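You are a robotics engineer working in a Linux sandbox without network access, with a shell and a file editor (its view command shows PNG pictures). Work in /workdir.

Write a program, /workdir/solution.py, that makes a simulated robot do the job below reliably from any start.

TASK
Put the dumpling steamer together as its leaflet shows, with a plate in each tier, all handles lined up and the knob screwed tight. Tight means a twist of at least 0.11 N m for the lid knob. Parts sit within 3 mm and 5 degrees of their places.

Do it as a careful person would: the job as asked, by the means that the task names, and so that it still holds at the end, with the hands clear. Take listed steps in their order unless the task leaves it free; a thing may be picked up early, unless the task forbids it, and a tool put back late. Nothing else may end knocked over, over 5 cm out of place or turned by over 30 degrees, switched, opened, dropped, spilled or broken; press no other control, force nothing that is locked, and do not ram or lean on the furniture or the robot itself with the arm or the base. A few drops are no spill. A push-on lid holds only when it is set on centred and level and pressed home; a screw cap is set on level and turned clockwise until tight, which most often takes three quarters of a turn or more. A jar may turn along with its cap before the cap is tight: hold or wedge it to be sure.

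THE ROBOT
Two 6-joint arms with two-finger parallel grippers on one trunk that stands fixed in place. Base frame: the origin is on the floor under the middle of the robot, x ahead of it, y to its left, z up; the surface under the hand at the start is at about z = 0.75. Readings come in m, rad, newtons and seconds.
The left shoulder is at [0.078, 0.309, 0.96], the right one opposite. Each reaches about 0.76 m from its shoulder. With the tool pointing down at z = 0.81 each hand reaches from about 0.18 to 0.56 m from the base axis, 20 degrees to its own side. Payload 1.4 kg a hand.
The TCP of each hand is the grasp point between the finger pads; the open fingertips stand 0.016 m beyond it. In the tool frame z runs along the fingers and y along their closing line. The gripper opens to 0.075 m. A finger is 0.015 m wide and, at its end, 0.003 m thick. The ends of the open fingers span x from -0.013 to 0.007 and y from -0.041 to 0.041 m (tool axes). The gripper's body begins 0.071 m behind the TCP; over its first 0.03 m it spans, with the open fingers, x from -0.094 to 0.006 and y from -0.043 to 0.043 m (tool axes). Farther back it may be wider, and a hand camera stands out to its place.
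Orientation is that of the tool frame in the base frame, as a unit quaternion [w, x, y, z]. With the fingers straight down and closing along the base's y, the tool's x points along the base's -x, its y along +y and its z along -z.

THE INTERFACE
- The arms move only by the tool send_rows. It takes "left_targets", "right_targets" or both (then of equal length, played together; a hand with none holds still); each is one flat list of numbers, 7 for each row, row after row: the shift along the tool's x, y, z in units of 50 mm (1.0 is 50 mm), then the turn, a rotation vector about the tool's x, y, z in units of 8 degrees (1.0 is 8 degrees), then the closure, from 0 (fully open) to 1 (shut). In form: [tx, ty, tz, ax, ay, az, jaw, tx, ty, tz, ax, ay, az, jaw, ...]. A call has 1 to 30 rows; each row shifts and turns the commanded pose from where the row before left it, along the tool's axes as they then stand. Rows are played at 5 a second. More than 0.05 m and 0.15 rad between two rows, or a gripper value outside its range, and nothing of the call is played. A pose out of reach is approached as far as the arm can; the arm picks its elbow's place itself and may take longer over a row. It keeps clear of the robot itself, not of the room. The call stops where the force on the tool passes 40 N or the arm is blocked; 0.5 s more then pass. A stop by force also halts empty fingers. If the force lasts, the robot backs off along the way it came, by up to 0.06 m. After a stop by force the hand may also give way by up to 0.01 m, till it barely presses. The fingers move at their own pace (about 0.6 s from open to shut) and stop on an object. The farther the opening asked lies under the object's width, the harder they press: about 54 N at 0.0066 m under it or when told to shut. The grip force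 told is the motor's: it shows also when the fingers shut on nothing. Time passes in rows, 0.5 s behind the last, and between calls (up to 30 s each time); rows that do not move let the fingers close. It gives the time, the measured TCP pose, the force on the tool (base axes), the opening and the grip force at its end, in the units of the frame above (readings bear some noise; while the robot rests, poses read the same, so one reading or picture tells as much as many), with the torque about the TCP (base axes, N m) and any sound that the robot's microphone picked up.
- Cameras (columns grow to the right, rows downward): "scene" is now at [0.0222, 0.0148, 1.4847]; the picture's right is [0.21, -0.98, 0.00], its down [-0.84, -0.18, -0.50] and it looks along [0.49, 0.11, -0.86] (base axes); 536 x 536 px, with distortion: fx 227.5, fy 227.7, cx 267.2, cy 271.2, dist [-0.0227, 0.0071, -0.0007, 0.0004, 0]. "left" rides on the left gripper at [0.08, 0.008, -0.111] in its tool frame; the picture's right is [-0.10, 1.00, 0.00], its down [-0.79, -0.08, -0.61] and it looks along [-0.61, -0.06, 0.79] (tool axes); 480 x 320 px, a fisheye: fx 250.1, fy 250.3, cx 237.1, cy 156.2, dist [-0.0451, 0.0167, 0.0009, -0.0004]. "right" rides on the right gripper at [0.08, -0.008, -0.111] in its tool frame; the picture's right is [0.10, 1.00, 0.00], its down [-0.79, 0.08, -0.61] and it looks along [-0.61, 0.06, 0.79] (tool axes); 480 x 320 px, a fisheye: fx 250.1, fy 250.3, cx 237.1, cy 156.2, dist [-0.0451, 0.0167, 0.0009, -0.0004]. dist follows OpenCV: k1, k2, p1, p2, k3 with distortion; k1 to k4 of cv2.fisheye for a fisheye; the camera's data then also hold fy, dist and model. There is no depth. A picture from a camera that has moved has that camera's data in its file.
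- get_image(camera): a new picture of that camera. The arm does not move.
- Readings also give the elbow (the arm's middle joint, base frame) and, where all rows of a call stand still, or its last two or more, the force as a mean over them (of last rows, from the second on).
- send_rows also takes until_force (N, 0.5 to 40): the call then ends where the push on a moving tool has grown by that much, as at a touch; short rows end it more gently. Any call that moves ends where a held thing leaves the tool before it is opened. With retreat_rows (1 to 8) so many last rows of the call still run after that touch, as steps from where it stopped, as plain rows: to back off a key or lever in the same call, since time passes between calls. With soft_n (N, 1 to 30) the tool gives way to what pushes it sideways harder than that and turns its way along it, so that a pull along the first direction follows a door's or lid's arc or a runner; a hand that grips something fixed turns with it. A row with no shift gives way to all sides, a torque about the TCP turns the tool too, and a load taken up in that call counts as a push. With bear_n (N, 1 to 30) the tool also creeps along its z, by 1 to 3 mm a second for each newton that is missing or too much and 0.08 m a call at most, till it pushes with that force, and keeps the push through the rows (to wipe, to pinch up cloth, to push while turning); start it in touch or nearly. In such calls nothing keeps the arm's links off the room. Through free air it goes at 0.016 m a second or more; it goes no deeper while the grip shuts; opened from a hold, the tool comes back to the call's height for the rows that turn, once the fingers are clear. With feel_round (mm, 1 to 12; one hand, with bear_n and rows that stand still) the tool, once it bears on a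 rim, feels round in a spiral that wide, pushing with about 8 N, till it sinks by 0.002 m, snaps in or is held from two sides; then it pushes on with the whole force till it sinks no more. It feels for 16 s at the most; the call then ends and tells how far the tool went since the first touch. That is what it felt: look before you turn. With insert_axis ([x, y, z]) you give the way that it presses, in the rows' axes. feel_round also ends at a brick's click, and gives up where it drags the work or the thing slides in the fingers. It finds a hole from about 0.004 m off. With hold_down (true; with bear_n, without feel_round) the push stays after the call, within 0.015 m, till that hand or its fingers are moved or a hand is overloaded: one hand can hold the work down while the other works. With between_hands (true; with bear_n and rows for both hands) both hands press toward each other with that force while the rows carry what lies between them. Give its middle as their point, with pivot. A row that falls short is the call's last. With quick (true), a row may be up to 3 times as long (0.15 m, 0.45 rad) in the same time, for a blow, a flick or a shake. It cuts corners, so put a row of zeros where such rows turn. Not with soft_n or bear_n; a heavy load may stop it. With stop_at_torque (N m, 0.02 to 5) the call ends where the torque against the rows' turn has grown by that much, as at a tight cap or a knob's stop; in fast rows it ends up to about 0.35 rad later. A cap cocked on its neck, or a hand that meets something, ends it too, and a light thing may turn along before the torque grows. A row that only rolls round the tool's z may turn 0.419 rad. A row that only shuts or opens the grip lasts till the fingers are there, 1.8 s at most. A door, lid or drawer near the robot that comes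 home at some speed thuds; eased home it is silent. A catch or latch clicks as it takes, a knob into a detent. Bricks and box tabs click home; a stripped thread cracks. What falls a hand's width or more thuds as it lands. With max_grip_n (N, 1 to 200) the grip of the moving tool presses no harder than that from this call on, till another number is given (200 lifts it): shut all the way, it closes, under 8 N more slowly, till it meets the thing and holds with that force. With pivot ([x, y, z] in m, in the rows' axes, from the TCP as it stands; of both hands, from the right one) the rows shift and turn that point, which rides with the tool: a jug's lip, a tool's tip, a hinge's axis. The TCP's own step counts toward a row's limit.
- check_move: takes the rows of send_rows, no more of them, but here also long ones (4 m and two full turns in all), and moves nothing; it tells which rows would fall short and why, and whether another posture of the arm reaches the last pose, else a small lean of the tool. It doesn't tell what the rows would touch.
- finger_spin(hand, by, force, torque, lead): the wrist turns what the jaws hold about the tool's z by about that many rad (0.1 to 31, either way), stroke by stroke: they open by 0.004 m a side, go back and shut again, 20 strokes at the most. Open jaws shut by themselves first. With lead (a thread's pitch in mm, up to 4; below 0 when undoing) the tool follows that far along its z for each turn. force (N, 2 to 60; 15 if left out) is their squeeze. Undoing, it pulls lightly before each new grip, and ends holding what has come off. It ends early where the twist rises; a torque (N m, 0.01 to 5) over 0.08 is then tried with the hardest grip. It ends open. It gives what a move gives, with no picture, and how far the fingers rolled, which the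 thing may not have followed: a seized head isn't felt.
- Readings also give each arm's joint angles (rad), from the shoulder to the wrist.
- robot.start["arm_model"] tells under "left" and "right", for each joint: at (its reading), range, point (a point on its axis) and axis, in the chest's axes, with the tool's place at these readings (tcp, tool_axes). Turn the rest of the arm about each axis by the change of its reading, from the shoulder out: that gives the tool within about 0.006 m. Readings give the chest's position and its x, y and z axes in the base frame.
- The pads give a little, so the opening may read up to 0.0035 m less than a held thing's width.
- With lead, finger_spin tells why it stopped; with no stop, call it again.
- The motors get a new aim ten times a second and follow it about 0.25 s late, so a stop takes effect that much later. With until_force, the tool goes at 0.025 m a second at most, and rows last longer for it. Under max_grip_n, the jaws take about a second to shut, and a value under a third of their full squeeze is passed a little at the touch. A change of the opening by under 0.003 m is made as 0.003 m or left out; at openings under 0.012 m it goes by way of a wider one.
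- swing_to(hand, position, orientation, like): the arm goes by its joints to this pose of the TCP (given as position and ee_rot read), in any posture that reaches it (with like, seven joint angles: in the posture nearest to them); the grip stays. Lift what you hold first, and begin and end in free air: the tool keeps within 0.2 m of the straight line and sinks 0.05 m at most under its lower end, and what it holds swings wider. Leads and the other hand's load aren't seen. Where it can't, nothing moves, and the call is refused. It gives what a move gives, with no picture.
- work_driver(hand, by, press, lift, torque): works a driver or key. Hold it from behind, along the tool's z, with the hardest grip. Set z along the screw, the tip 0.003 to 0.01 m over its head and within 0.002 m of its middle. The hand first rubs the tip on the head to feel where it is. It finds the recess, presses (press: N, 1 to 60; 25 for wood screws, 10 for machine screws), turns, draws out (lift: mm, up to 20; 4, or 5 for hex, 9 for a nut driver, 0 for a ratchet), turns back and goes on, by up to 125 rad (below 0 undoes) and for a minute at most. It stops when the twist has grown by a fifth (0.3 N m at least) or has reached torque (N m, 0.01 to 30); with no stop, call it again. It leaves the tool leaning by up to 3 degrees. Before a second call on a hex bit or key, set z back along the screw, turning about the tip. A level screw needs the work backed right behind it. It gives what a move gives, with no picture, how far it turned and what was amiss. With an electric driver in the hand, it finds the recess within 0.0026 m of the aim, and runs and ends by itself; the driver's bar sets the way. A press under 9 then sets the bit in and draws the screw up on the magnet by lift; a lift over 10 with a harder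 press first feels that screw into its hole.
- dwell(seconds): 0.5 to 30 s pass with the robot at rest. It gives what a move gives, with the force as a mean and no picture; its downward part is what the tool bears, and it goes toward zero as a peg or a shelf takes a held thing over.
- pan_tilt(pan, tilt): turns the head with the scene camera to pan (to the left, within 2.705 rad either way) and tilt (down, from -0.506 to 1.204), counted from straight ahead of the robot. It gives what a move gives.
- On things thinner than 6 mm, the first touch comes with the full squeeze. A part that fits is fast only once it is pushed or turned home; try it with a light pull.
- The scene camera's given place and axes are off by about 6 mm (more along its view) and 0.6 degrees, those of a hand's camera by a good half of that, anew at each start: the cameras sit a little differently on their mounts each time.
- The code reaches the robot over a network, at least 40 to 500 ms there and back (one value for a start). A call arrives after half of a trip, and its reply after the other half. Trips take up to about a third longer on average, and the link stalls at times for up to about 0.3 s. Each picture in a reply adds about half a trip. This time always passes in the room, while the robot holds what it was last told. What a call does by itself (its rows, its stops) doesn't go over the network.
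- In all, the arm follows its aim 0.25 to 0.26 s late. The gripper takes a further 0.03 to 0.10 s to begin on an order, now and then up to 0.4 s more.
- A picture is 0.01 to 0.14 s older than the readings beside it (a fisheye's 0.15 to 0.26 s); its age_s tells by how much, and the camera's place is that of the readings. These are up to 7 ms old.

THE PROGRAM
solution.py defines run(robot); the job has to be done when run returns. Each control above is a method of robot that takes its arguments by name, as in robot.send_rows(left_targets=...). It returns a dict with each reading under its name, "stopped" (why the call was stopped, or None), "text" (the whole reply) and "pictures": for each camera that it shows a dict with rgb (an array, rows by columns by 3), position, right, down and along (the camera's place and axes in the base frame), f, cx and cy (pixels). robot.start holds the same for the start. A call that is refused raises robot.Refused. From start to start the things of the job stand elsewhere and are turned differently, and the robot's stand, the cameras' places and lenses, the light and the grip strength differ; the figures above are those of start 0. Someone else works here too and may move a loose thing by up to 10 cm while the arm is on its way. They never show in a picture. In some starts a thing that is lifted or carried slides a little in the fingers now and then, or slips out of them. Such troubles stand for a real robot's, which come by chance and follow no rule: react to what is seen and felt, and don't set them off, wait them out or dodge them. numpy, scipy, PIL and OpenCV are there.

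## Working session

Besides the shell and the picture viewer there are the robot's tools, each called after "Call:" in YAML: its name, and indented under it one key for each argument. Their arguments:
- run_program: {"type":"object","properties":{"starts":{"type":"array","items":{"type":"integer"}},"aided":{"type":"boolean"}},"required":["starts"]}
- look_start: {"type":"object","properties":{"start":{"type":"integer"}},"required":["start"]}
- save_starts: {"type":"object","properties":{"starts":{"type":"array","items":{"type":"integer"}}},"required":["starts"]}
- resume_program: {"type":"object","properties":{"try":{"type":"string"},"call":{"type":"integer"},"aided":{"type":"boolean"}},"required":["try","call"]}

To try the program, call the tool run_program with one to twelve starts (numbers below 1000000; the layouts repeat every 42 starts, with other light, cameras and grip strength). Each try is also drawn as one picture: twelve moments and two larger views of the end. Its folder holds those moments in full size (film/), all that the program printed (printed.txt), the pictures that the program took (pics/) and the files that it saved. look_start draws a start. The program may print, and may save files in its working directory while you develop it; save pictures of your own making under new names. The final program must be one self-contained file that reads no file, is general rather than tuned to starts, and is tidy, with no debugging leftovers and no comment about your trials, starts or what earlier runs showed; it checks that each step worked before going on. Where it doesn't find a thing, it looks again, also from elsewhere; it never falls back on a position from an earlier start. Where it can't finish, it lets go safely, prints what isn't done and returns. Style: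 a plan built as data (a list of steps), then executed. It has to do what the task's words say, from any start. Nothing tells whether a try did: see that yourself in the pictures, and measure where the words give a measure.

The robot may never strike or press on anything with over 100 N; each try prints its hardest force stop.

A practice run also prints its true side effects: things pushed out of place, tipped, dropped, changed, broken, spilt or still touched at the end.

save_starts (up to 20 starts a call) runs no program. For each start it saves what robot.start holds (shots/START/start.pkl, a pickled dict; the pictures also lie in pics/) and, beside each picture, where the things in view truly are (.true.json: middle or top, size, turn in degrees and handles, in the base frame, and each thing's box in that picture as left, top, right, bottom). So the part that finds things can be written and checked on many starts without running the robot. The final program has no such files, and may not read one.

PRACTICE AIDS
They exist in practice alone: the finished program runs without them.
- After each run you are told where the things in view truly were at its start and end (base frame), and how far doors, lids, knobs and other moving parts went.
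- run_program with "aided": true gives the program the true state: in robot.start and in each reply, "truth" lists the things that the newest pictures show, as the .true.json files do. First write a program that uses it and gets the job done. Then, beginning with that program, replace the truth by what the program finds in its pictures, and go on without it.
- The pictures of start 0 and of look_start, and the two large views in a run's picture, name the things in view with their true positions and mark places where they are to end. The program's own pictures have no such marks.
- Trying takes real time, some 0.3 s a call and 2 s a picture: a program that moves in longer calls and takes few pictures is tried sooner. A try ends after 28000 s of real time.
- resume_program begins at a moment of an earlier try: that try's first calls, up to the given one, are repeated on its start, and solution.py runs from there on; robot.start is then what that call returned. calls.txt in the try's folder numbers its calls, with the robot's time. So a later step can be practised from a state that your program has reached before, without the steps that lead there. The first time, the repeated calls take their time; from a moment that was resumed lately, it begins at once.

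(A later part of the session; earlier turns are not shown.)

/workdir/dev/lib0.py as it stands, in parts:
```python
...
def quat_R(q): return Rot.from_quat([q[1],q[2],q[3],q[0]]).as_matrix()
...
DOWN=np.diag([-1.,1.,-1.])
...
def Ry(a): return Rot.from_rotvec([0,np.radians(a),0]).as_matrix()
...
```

View /tmp/a.png

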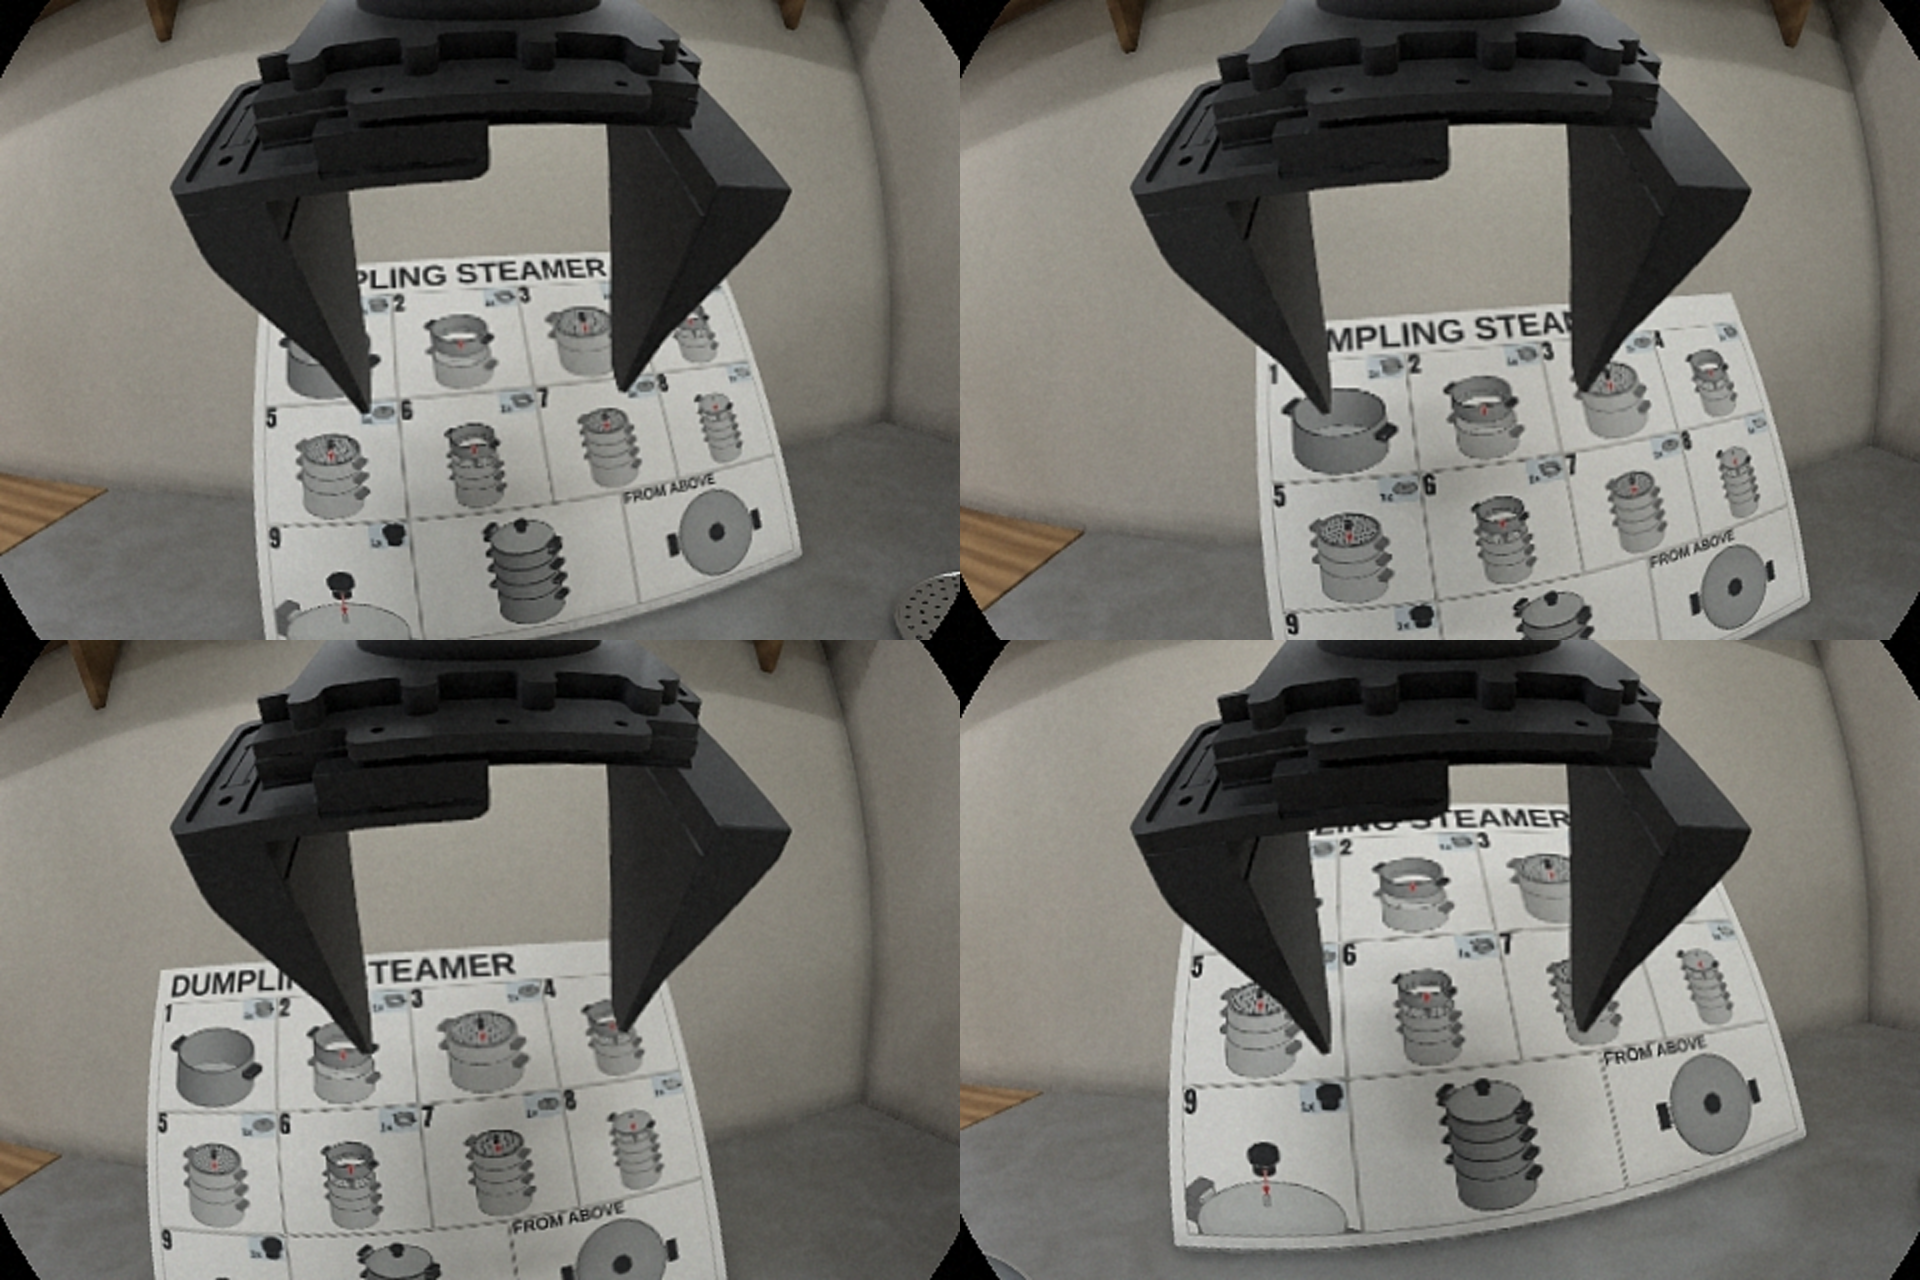

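View /tmp/b.png

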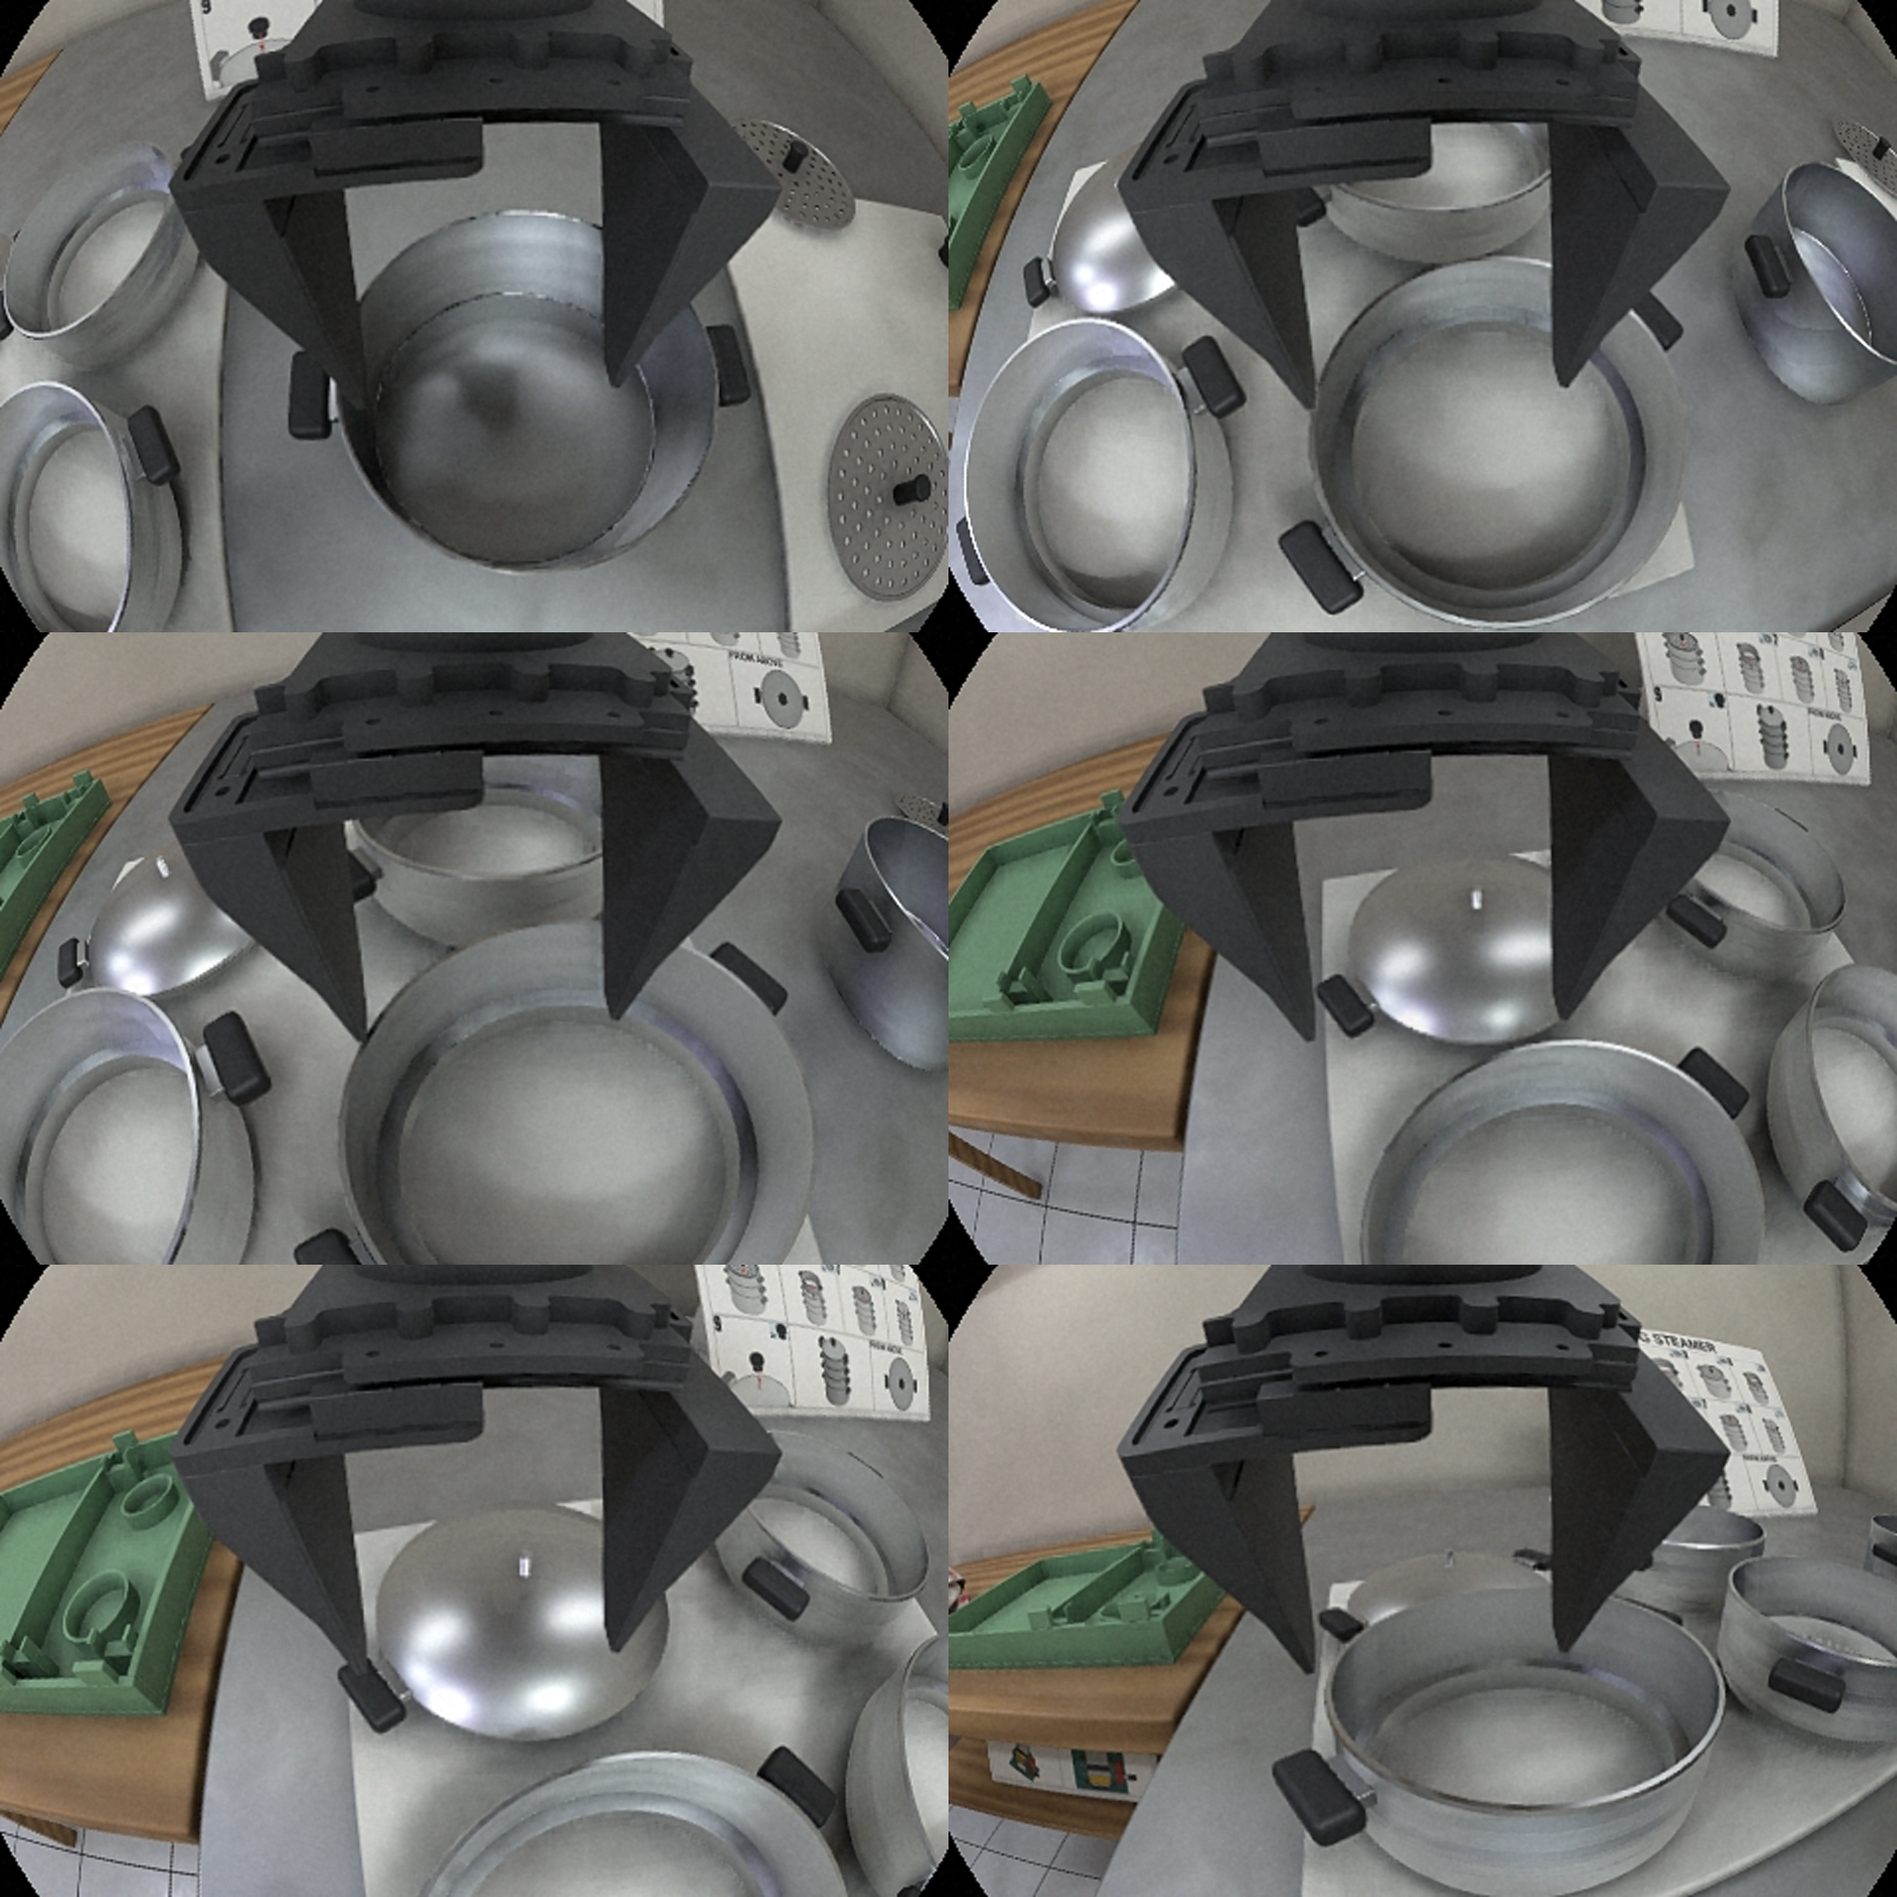

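View /tmp/c.png

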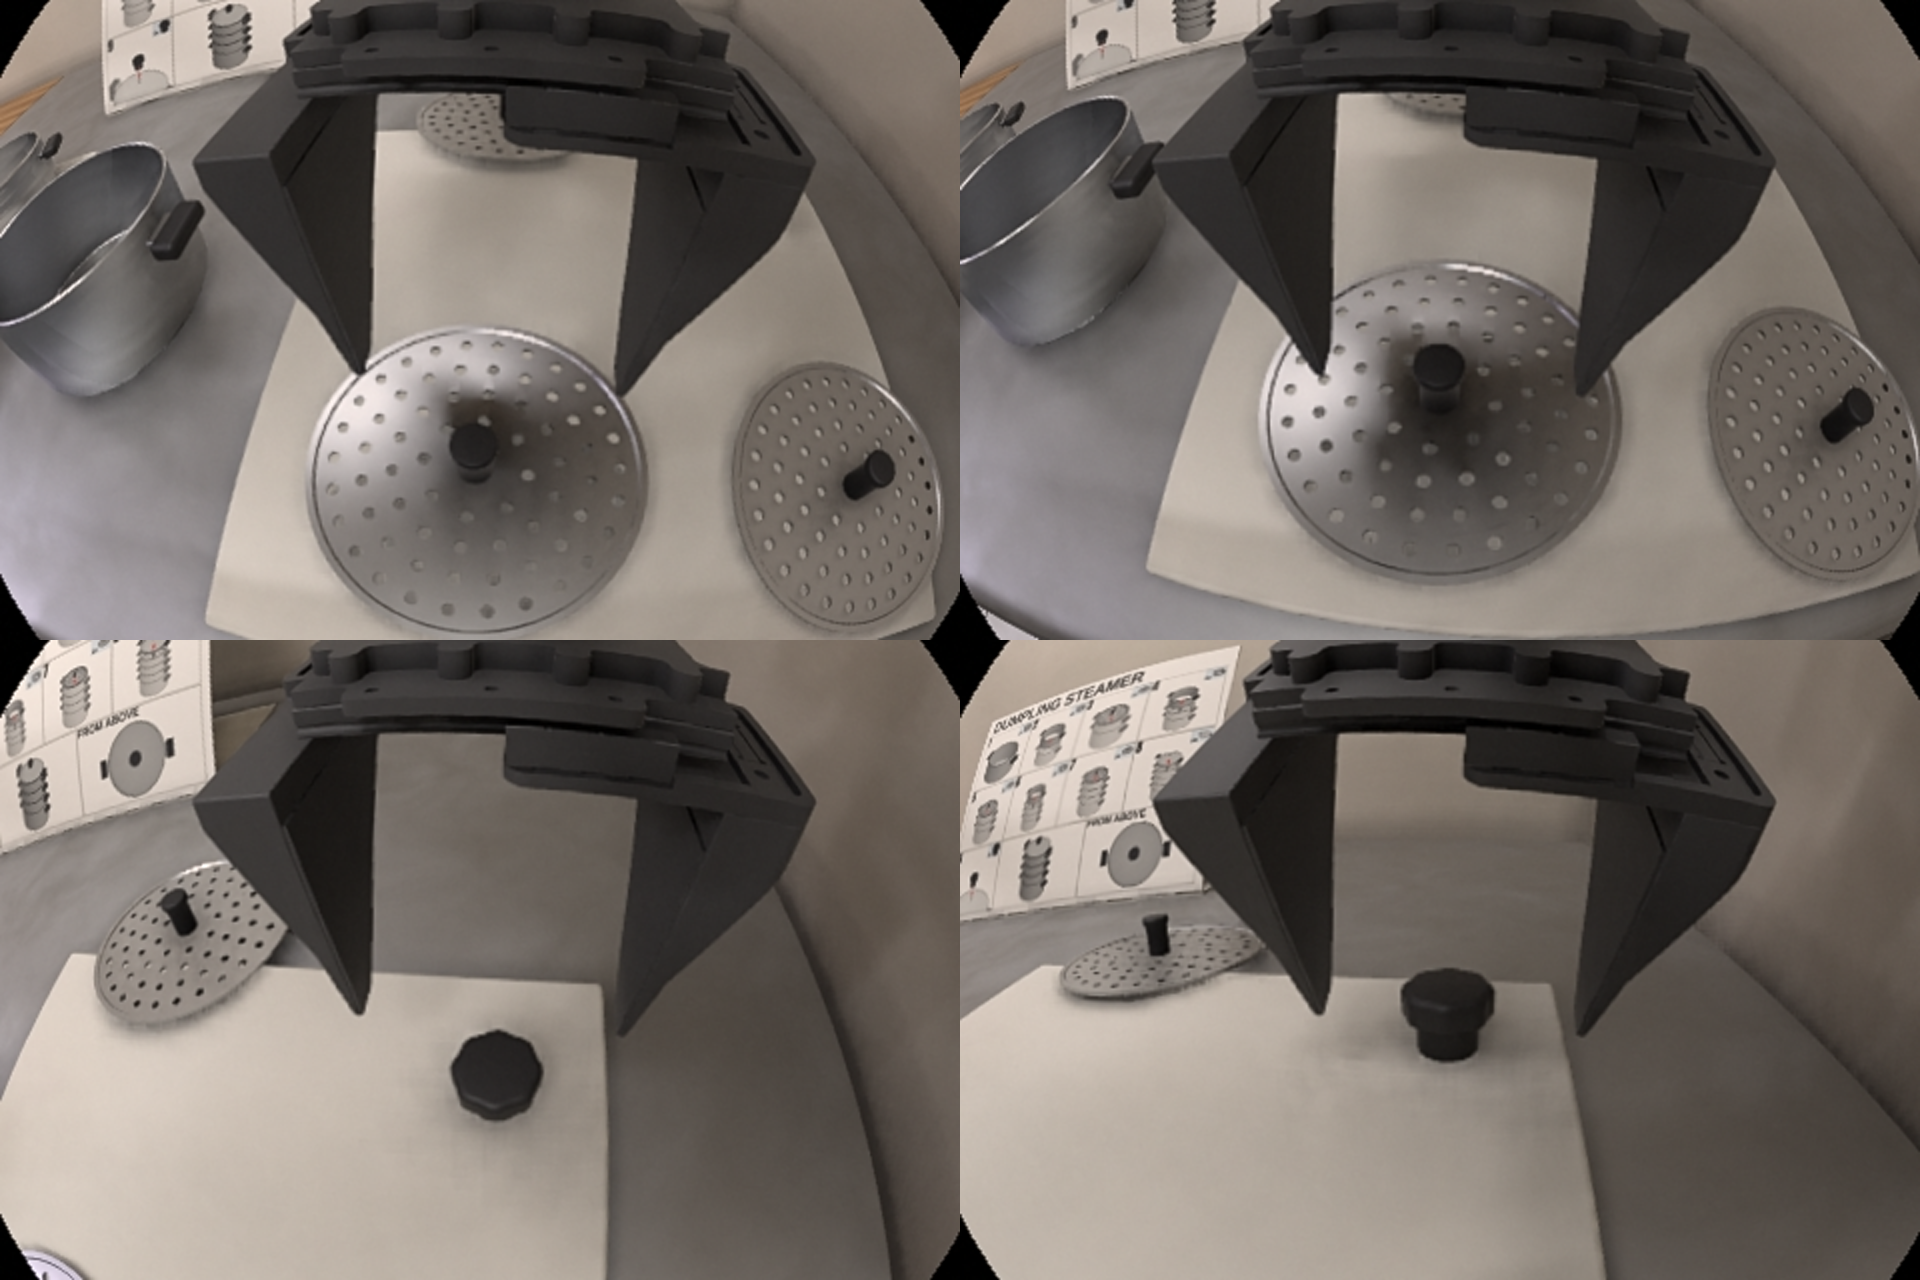

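```bash
cd /workdir; cat > dev/kin0.py <<'EOF'
import pickle, numpy as np
from scipy.spatial.transform import Rotation as Rot
np.set_printoptions(precision=4, suppress=True, linewidth=200)
def chain(m,q):
    R=np.eye(3);t=np.zeros(3);P=[];A=[]
    for a,p,q0,qi in zip(m['axis'],m['point'],m['at'],q):
        a=np.array(a);p=np.array(p)
        P.append(R@p+t);A.append(R@a)
        if np.linalg.norm(a)<.5: continue
        Ri=Rot.from_rotvec(a/np.linalg.norm(a)*(qi-q0)).as_matrix()
        t=R@(p-Ri@p)+t; R=R@Ri
    return np.array(P),np.array(A),R@np.array(m['tcp'])+t,R@np.array(m['tool_axes']).T
for s in (0,5):
  d=pickle.load(open(f'shots/{s}/start.pkl','rb'))
  for h in('left','right'):
    P,A,t,R=chain(d['arm_model'][h],[0,0,0,np.pi/2,np.pi/2,np.pi/2,0])
    print(h);print(np.hstack([P,A]));print(t);print(R)
d=pickle.load(open(f'shots/0/start.pkl','rb'))
L=pickle.load(open('runs/003_start0/log.pkl','rb'))
for t,r in L:
    if 'left_position' in r:
        o=[]
        for h in('left','right'):
            P,A,p,R=chain(d['arm_model'][h],r[h+'_joint angles'])
            q=r[h+'_ee_rot']; Rm=Rot.from_quat(q[1:]+q[:1]).as_matrix()
            o+=[((p+[0,0,.96]-r[h+'_position'])*1e3).round(1),np.degrees(Rot.from_matrix(R@Rm.T).as_rotvec()).round(1)]
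        print(t,*o)
EOF
python3 dev/kin0.py
```

```text
left
[[ 0.06    0.3    -0.0409  0.      0.     -1.    ]
 [ 0.0799  0.3     0.     -0.      1.      0.    ]
 [ 0.0799  0.3     0.      0.      0.      0.    ]
 [ 0.08    0.3     0.264  -0.      1.      0.    ]
 [ 0.325   0.2999  0.324  -0.      1.      0.    ]
 [ 0.3645  0.3     0.25    1.      0.     -0.0001]
 [ 0.325   0.3     0.2147  0.0001 -0.      1.    ]]
[0.281  0.3    0.0837]
[[-1.     -0.0001 -0.0001]
 [-0.0001  1.      0.    ]
 [ 0.0001  0.     -1.    ]]
right
[[ 0.06   -0.3    -0.0409  0.      0.      1.    ]
 [ 0.08   -0.3     0.     -0.0001  1.      0.    ]
 [ 0.08   -0.3     0.      0.      0.      0.    ]
 [ 0.08   -0.3     0.264  -0.0001  1.      0.    ]
 [ 0.325  -0.3     0.324  -0.0001  1.     -0.    ]
 [ 0.3645 -0.3     0.25   -1.0001 -0.0001 -0.    ]
 [ 0.325  -0.3     0.2147  0.     -0.0001 -1.    ]]
[ 0.281  -0.3     0.0837]
[[-1.     -0.      0.    ]
 [ 0.      1.     -0.0001]
 [ 0.     -0.0001 -1.    ]]
left
[[ 0.06    0.3    -0.0409  0.      0.     -1.    ]
 [ 0.08    0.3     0.      0.0001  1.      0.    ]
 [ 0.08    0.3     0.      0.      0.      0.    ]
 [ 0.08    0.2999  0.264   0.0001  1.     -0.    ]
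 [ 0.325   0.3     0.3239  0.0001  1.     -0.    ]
 [ 0.3645  0.3     0.2499  1.     -0.0001 -0.    ]
 [ 0.325   0.3     0.2146  0.     -0.0001  1.    ]]
[0.281  0.3    0.0837]
[[-1.     -0.     -0.    ]
 [-0.      1.      0.0001]
 [-0.      0.0001 -1.    ]]
right
[[ 0.06   -0.3    -0.0409  0.      0.      1.    ]
 [ 0.08   -0.3    -0.     -0.      1.      0.    ]
 [ 0.08   -0.3    -0.      0.      0.      0.    ]
 [ 0.08   -0.3     0.264  -0.      1.     -0.    ]
 [ 0.325  -0.3     0.324  -0.      1.      0.    ]
 [ 0.3645 -0.3     0.25   -1.     -0.     -0.0001]
 [ 0.325  -0.3     0.2147  0.      0.0001 -1.    ]]
[ 0.281  -0.3     0.0837]
[[-1.      0.0001  0.    ]
 [ 0.0001  1.      0.0001]
 [-0.     -0.     -1.    ]]
a [-0.2 -0.1 -0.3] [0. 0. 0.] [0.3 0.5 0.2] [ 0.1 -0.1  0. ]
a0 [-0.1 -0.1 -0.1] [0. 0. 0.] [0.4 0.2 0.2] [ 0.1 -0.1 -0.1]
a0 [-0.1 -0.1 -0.1] [0. 0. 0.] [0.4 0.2 0.2] [ 0.1 -0.1 -0.1]
b [ 0.1 -0.1  0.3] [ 0.  -0.1  0. ] [0.4 0.2 0.2] [ 0.1 -0.1 -0.1]
leaflet [0.2 0.2 0.6] [-0.  -0.1 -0. ] [0.4 0.3 0.2] [ 0.1 -0.1  0. ]
leaflet [-0.1 -0.2 -0.1] [-0.  0. -0.] [0.4 0.2 0.3] [ 0.1 -0.1  0. ]
leaflet [-0.2 -0.4  0.2] [ 0.  -0.  -0.1] [0.4 0.2 0.2] [ 0.1 -0.1 -0.1]
leaflet [-0.1  0.4  0. ] [ 0.1 -0.   0.2] [0.4 0.1 0.2] [ 0.1 -0.1 -0.1]
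b [-0.2  0.6  0.1] [ 0. -0.  0.] [0.2 0.5 0.2] [ 0.1 -0.1  0. ]
pot [0.4 0.5 0.1] [0.1 0.  0. ] [0.4 0.1 0.2] [ 0.1 -0.1 -0.1]
tier [0.  0.4 0.1] [ 0.1 -0.2  0.1] [0.2 0.4 0.2] [ 0.1 -0.1  0. ]
tier [0.1 0.6 0.3] [0.1 0.1 0. ] [0.4 0.2 0.2] [ 0.1 -0.1 -0.1]
lid [-0.4  0.1 -0.3] [-0.1  0.   0. ] [0.4 0.1 0.2] [ 0.1 -0.1 -0.1]
lid [-0.2  0.2 -0.5] [-0.1  0.   0. ] [0.4 0.1 0.2] [ 0.1 -0.1 -0.1]
lid [0.2 0.1 0.6] [-0.  -0.1 -0. ] [0.4 0.1 0.2] [ 0.1 -0.1 -0.1]
away [-0.2 -0.1 -0. ] [-0.   0.1  0. ] [0.2 0.6 0.2] [ 0.1 -0.1  0. ]
plate [-0.3 -0.   0.3] [0.1 0.1 0. ] [ 0.3 -0.1  0. ] [-0.  -0.  -0.1]
plate [-0.3 -0.   0.2] [0.1 0.1 0. ] [0.1 0.2 0.4] [ 0.1  0.  -0. ]
knob [-0.4 -0.   0.2] [0.1 0.1 0. ] [0.2 0.4 0.6] [0.  0.  0.1]
knob [-0.4 -0.   0.1] [0.1 0.1 0. ] [ 0.  -0.   0.2] [ 0.1  0.  -0.1]
away [ 0.  -0.3 -0. ] [ 0.1  0.1 -0.1] [0.  0.2 0.3] [-0. -0.  0.]
 [-0.4 -0.1 -0. ] [0.1 0.1 0. ] [0.3 0.1 0. ] [-0.  -0.  -0.1]
```

```bash
cd /workdir; cat > dev/kin.py <<'EOF'
LO=np.array([-2.58,-1.535,.035,-1.535,.035,-2.059]); HI=np.array([3.02,2.059,3.054,1.535,3.106,2.059])
def ik(h,p,R):
    """p (...,3), R (...,3,3) -> q (...,6), margin"""
    s=1. if h=='left' else -1.
    p=np.asarray(p,float)
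    W=p-R@np.array([.044,0,.1663])-np.array([.06,.3*s,.96])
    psi=np.arctan2(W[...,1],W[...,0]); c,sn=np.cos(psi),np.sin(psi)
    M=R@DOWN
    r0=c[...,None]*M[...,0,:]+sn[...,None]*M[...,1,:]; r1=-sn[...,None]*M[...,0,:]+c[...,None]*M[...,1,:]; r2=M[...,2,:]
    beta=-np.arcsin(np.clip(r1[...,2],-1,1)); phi=np.arctan2(r0[...,2],r2[...,2]); gam=np.arctan2(r1[...,0],r1[...,1])
    a=np.hypot(W[...,0],W[...,1])-.02+.074*np.sin(phi); b=W[...,2]+.074*np.cos(phi)
    L1=.264;L2=np.hypot(.245,.06);d=np.hypot(a,b)
    ce=(d*d-L1*L1-L2*L2)/(2*L1*L2); e=np.arccos(np.clip(ce,-1,1))
    q2=np.arctan2(a,b)-np.arctan2(L2*np.sin(e),L1+L2*np.cos(e))
    q3=e+np.arctan2(.06,.245)
    q4=phi-q2-q3+np.pi
    q=np.stack([-s*psi,q2,q3,q4,np.pi/2+s*beta,s*gam],-1)
    m=np.minimum(q-LO,HI-q).min(-1)
    m=np.where(ce>1,np.minimum(m,(1-ce)*3),np.minimum(m,e-.15))
    return q,m
EOF
cat dev/lib0.py dev/kin.py > /tmp/t.py; cat >> /tmp/t.py <<'EOF'
L=pickle.load(open('runs/003_start0/log.pkl','rb'))
for t,r in L[::5]:
    if 'left_position' in r:
        for h in('left','right'):
            q,m=ik(h,r[h+'_position'],quat_R(r[h+'_ee_rot'])); print(q-np.delete(r[h+'_joint angles'],2),m)
print('max reach by z (rows) and tilt (cols)')
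for z in (.765,.8,.83,.87,.91,.95,.98,1.0,1.02,1.05):
    o=[]
    for t in (0,5,10,15,20,25,30,35,40,50,60):
        x=np.arange(.1,.9,.002); P=np.stack([x+.06,x*0+.3,x*0+z],-1)
        q,m=ik('left',P,np.broadcast_to(Ry(-t)@DOWN,(len(x),3,3)))
        ok=x[m>.02]; o.append(f'{t}:{ok.min():.2f}-{ok.max():.2f}' if len(ok) else '-')
    print(z,*o)
EOF
python3 /tmp/t.py
```

```text
[-0.0002  0.0005 -0.0017  0.0008 -0.0002 -0.0002] 0.127158514506311
[-0.0004 -0.      0.0009  0.0012  0.0014 -0.0004] 0.18682872381149962
[ 0.0007  0.0013 -0.0005  0.0012  0.0012  0.0007] 1.105339702299081
[ 0.0004 -0.0001  0.0009  0.0012  0.0014  0.0004] 0.1868345420607973
[ 0.0007 -0.0008  0.0005 -0.001   0.0006  0.0007] 0.20395326261947377
[ 0.0012  0.0004  0.0004  0.0012  0.0014 -0.0008] 0.18677599179135473
[-0.002   0.0013 -0.0016  0.0007 -0.0017  0.    ] 0.08529570924767049
[-0.0007  0.0002  0.001  -0.0007 -0.0002 -0.0007] 0.14269282720485932
max reach by z (rows) and tilt (cols)
0.765 0:0.10-0.49 5:0.10-0.51 10:0.10-0.53 15:0.12-0.55 20:0.14-0.57 25:0.16-0.59 30:0.19-0.61 35:0.21-0.63 40:0.23-0.65 50:0.27-0.69 60:0.31-0.72
0.8 0:0.10-0.48 5:0.10-0.50 10:0.10-0.52 15:0.10-0.55 20:0.10-0.57 25:0.13-0.59 30:0.16-0.61 35:0.19-0.63 40:0.22-0.65 50:0.26-0.69 60:0.30-0.72
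0.83 0:0.10-0.48 5:0.10-0.50 10:0.10-0.52 15:0.10-0.54 20:0.10-0.56 25:0.10-0.58 30:0.10-0.61 35:0.10-0.63 40:0.18-0.65 50:0.25-0.69 60:0.29-0.72
0.87 0:0.10-0.47 5:0.10-0.49 10:0.10-0.51 15:0.10-0.53 20:0.10-0.55 25:0.10-0.57 30:0.10-0.60 35:0.10-0.62 40:0.11-0.64 50:0.15-0.68 60:0.27-0.71
0.91 0:0.10-0.44 5:0.10-0.47 10:0.10-0.49 15:0.10-0.52 20:0.10-0.54 25:0.10-0.56 30:0.10-0.58 35:0.10-0.61 40:0.10-0.63 50:0.13-0.67 60:0.18-0.71
0.95 0:0.10-0.41 5:0.10-0.44 10:0.10-0.47 15:0.10-0.50 20:0.10-0.52 25:0.10-0.54 30:0.10-0.57 35:0.10-0.59 40:0.10-0.61 50:0.11-0.66 60:0.16-0.70
0.98 0:0.10-0.38 5:0.10-0.42 10:0.10-0.45 15:0.10-0.48 20:0.10-0.50 25:0.10-0.53 30:0.10-0.55 35:0.10-0.57 40:0.10-0.60 50:0.10-0.65 60:0.14-0.69
1.0 0:0.10-0.35 5:0.10-0.39 10:0.10-0.43 15:0.10-0.46 20:0.10-0.49 25:0.10-0.51 30:0.10-0.54 35:0.10-0.56 40:0.10-0.59 50:0.10-0.64 60:0.12-0.68
1.02 0:0.15-0.29 5:0.12-0.36 10:0.10-0.41 15:0.10-0.44 20:0.10-0.48 25:0.10-0.50 30:0.10-0.53 35:0.10-0.55 40:0.10-0.58 50:0.10-0.63 60:0.12-0.67
1.05 - - 10:0.16-0.35 15:0.13-0.40 20:0.11-0.45 25:0.10-0.48 30:0.10-0.50 35:0.10-0.53 40:0.10-0.56 50:0.10-0.61 60:0.12-0.66
```

```bash
cd /workdir; cat > dev/vis0.py <<'EOF'
import cv2
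class Cam:
    def __init__(s,d):
        s.p=np.array(d['position'],float); A=np.array([d['right'],d['down'],d['along']],float).T
        u,_,v=np.linalg.svd(A); s.R=u@v
        s.f=np.array([d['f'],d['fy']]); s.c=np.array([d['cx'],d['cy']]); s.k=np.array(d['dist']); s.fish=d['model']=='fisheye'
        s.rgb=d.get('rgb')
    def pix(s,X):
        if s.fish:
            r=np.hypot(X[...,0],X[...,1])+1e-12; t=np.arctan2(r,X[...,2]); t2=t*t;k=s.k
            return X[...,:2]*(t*(1+t2*(k[0]+t2*(k[1]+t2*(k[2]+t2*k[3]))))/r)[...,None]*s.f+s.c
        x=X[...,0]/X[...,2];y=X[...,1]/X[...,2];r2=x*x+y*y;k=s.k
        g=1+r2*(k[0]+r2*(k[1]+r2*k[4]))
        return np.stack([x*g+2*k[2]*x*y+k[3]*(r2+2*x*x),y*g+k[2]*(r2+2*y*y)+2*k[3]*x*y],-1)*s.f+s.c
    def proj(s,P): return s.pix((P-s.p)@s.R)
def circ(r,z,n=90):
    a=np.arange(n)*2*np.pi/n; return np.stack([r*np.cos(a),r*np.sin(a),a*0+z],-1)
EOF
cat dev/lib0.py dev/vis0.py > /tmp/t.py; cat >> /tmp/t.py <<'EOF'
L=pickle.load(open('runs/003_start0/log.pkl','rb'))
T=json.load(open('shots/0/pics/000_scene.true.json'))['things']
ims=[]
for i in (15,17,21,28,30,34):
    pic=list(L[i][1]['pictures'].values())[0]; c=Cam(pic)
    im=cv2.resize(c.rgb[...,::-1],None,fx=2,fy=2,interpolation=cv2.INTER_CUBIC)
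    for t in T:
        if 'board' in t['name']: continue
        r=t['size'][1]/2; 
        for z in t['foot_top_z']:
            uv=c.proj(circ(r,0)+[t['centre'][0],t['centre'][1],z])
            for u in uv: cv2.circle(im,tuple(((u+.5)*2-.5).round().astype(int)),1,(0,0,255),-1)
    ims.append(im[::-1,::-1])
cv2.imwrite('/tmp/a.png', np.vstack([np.hstack(ims[i*2:i*2+2]) for i in range(3)]))
im=L[17][1]['pictures']['left']['rgb'][::-1,::-1,::-1]
cv2.imwrite('/tmp/b.png',cv2.resize(im[120:320,0:400],None,fx=4.5,fy=4.5,interpolation=cv2.INTER_CUBIC))
EOF
python3 /tmp/t.py
```

```text
(no output)
```

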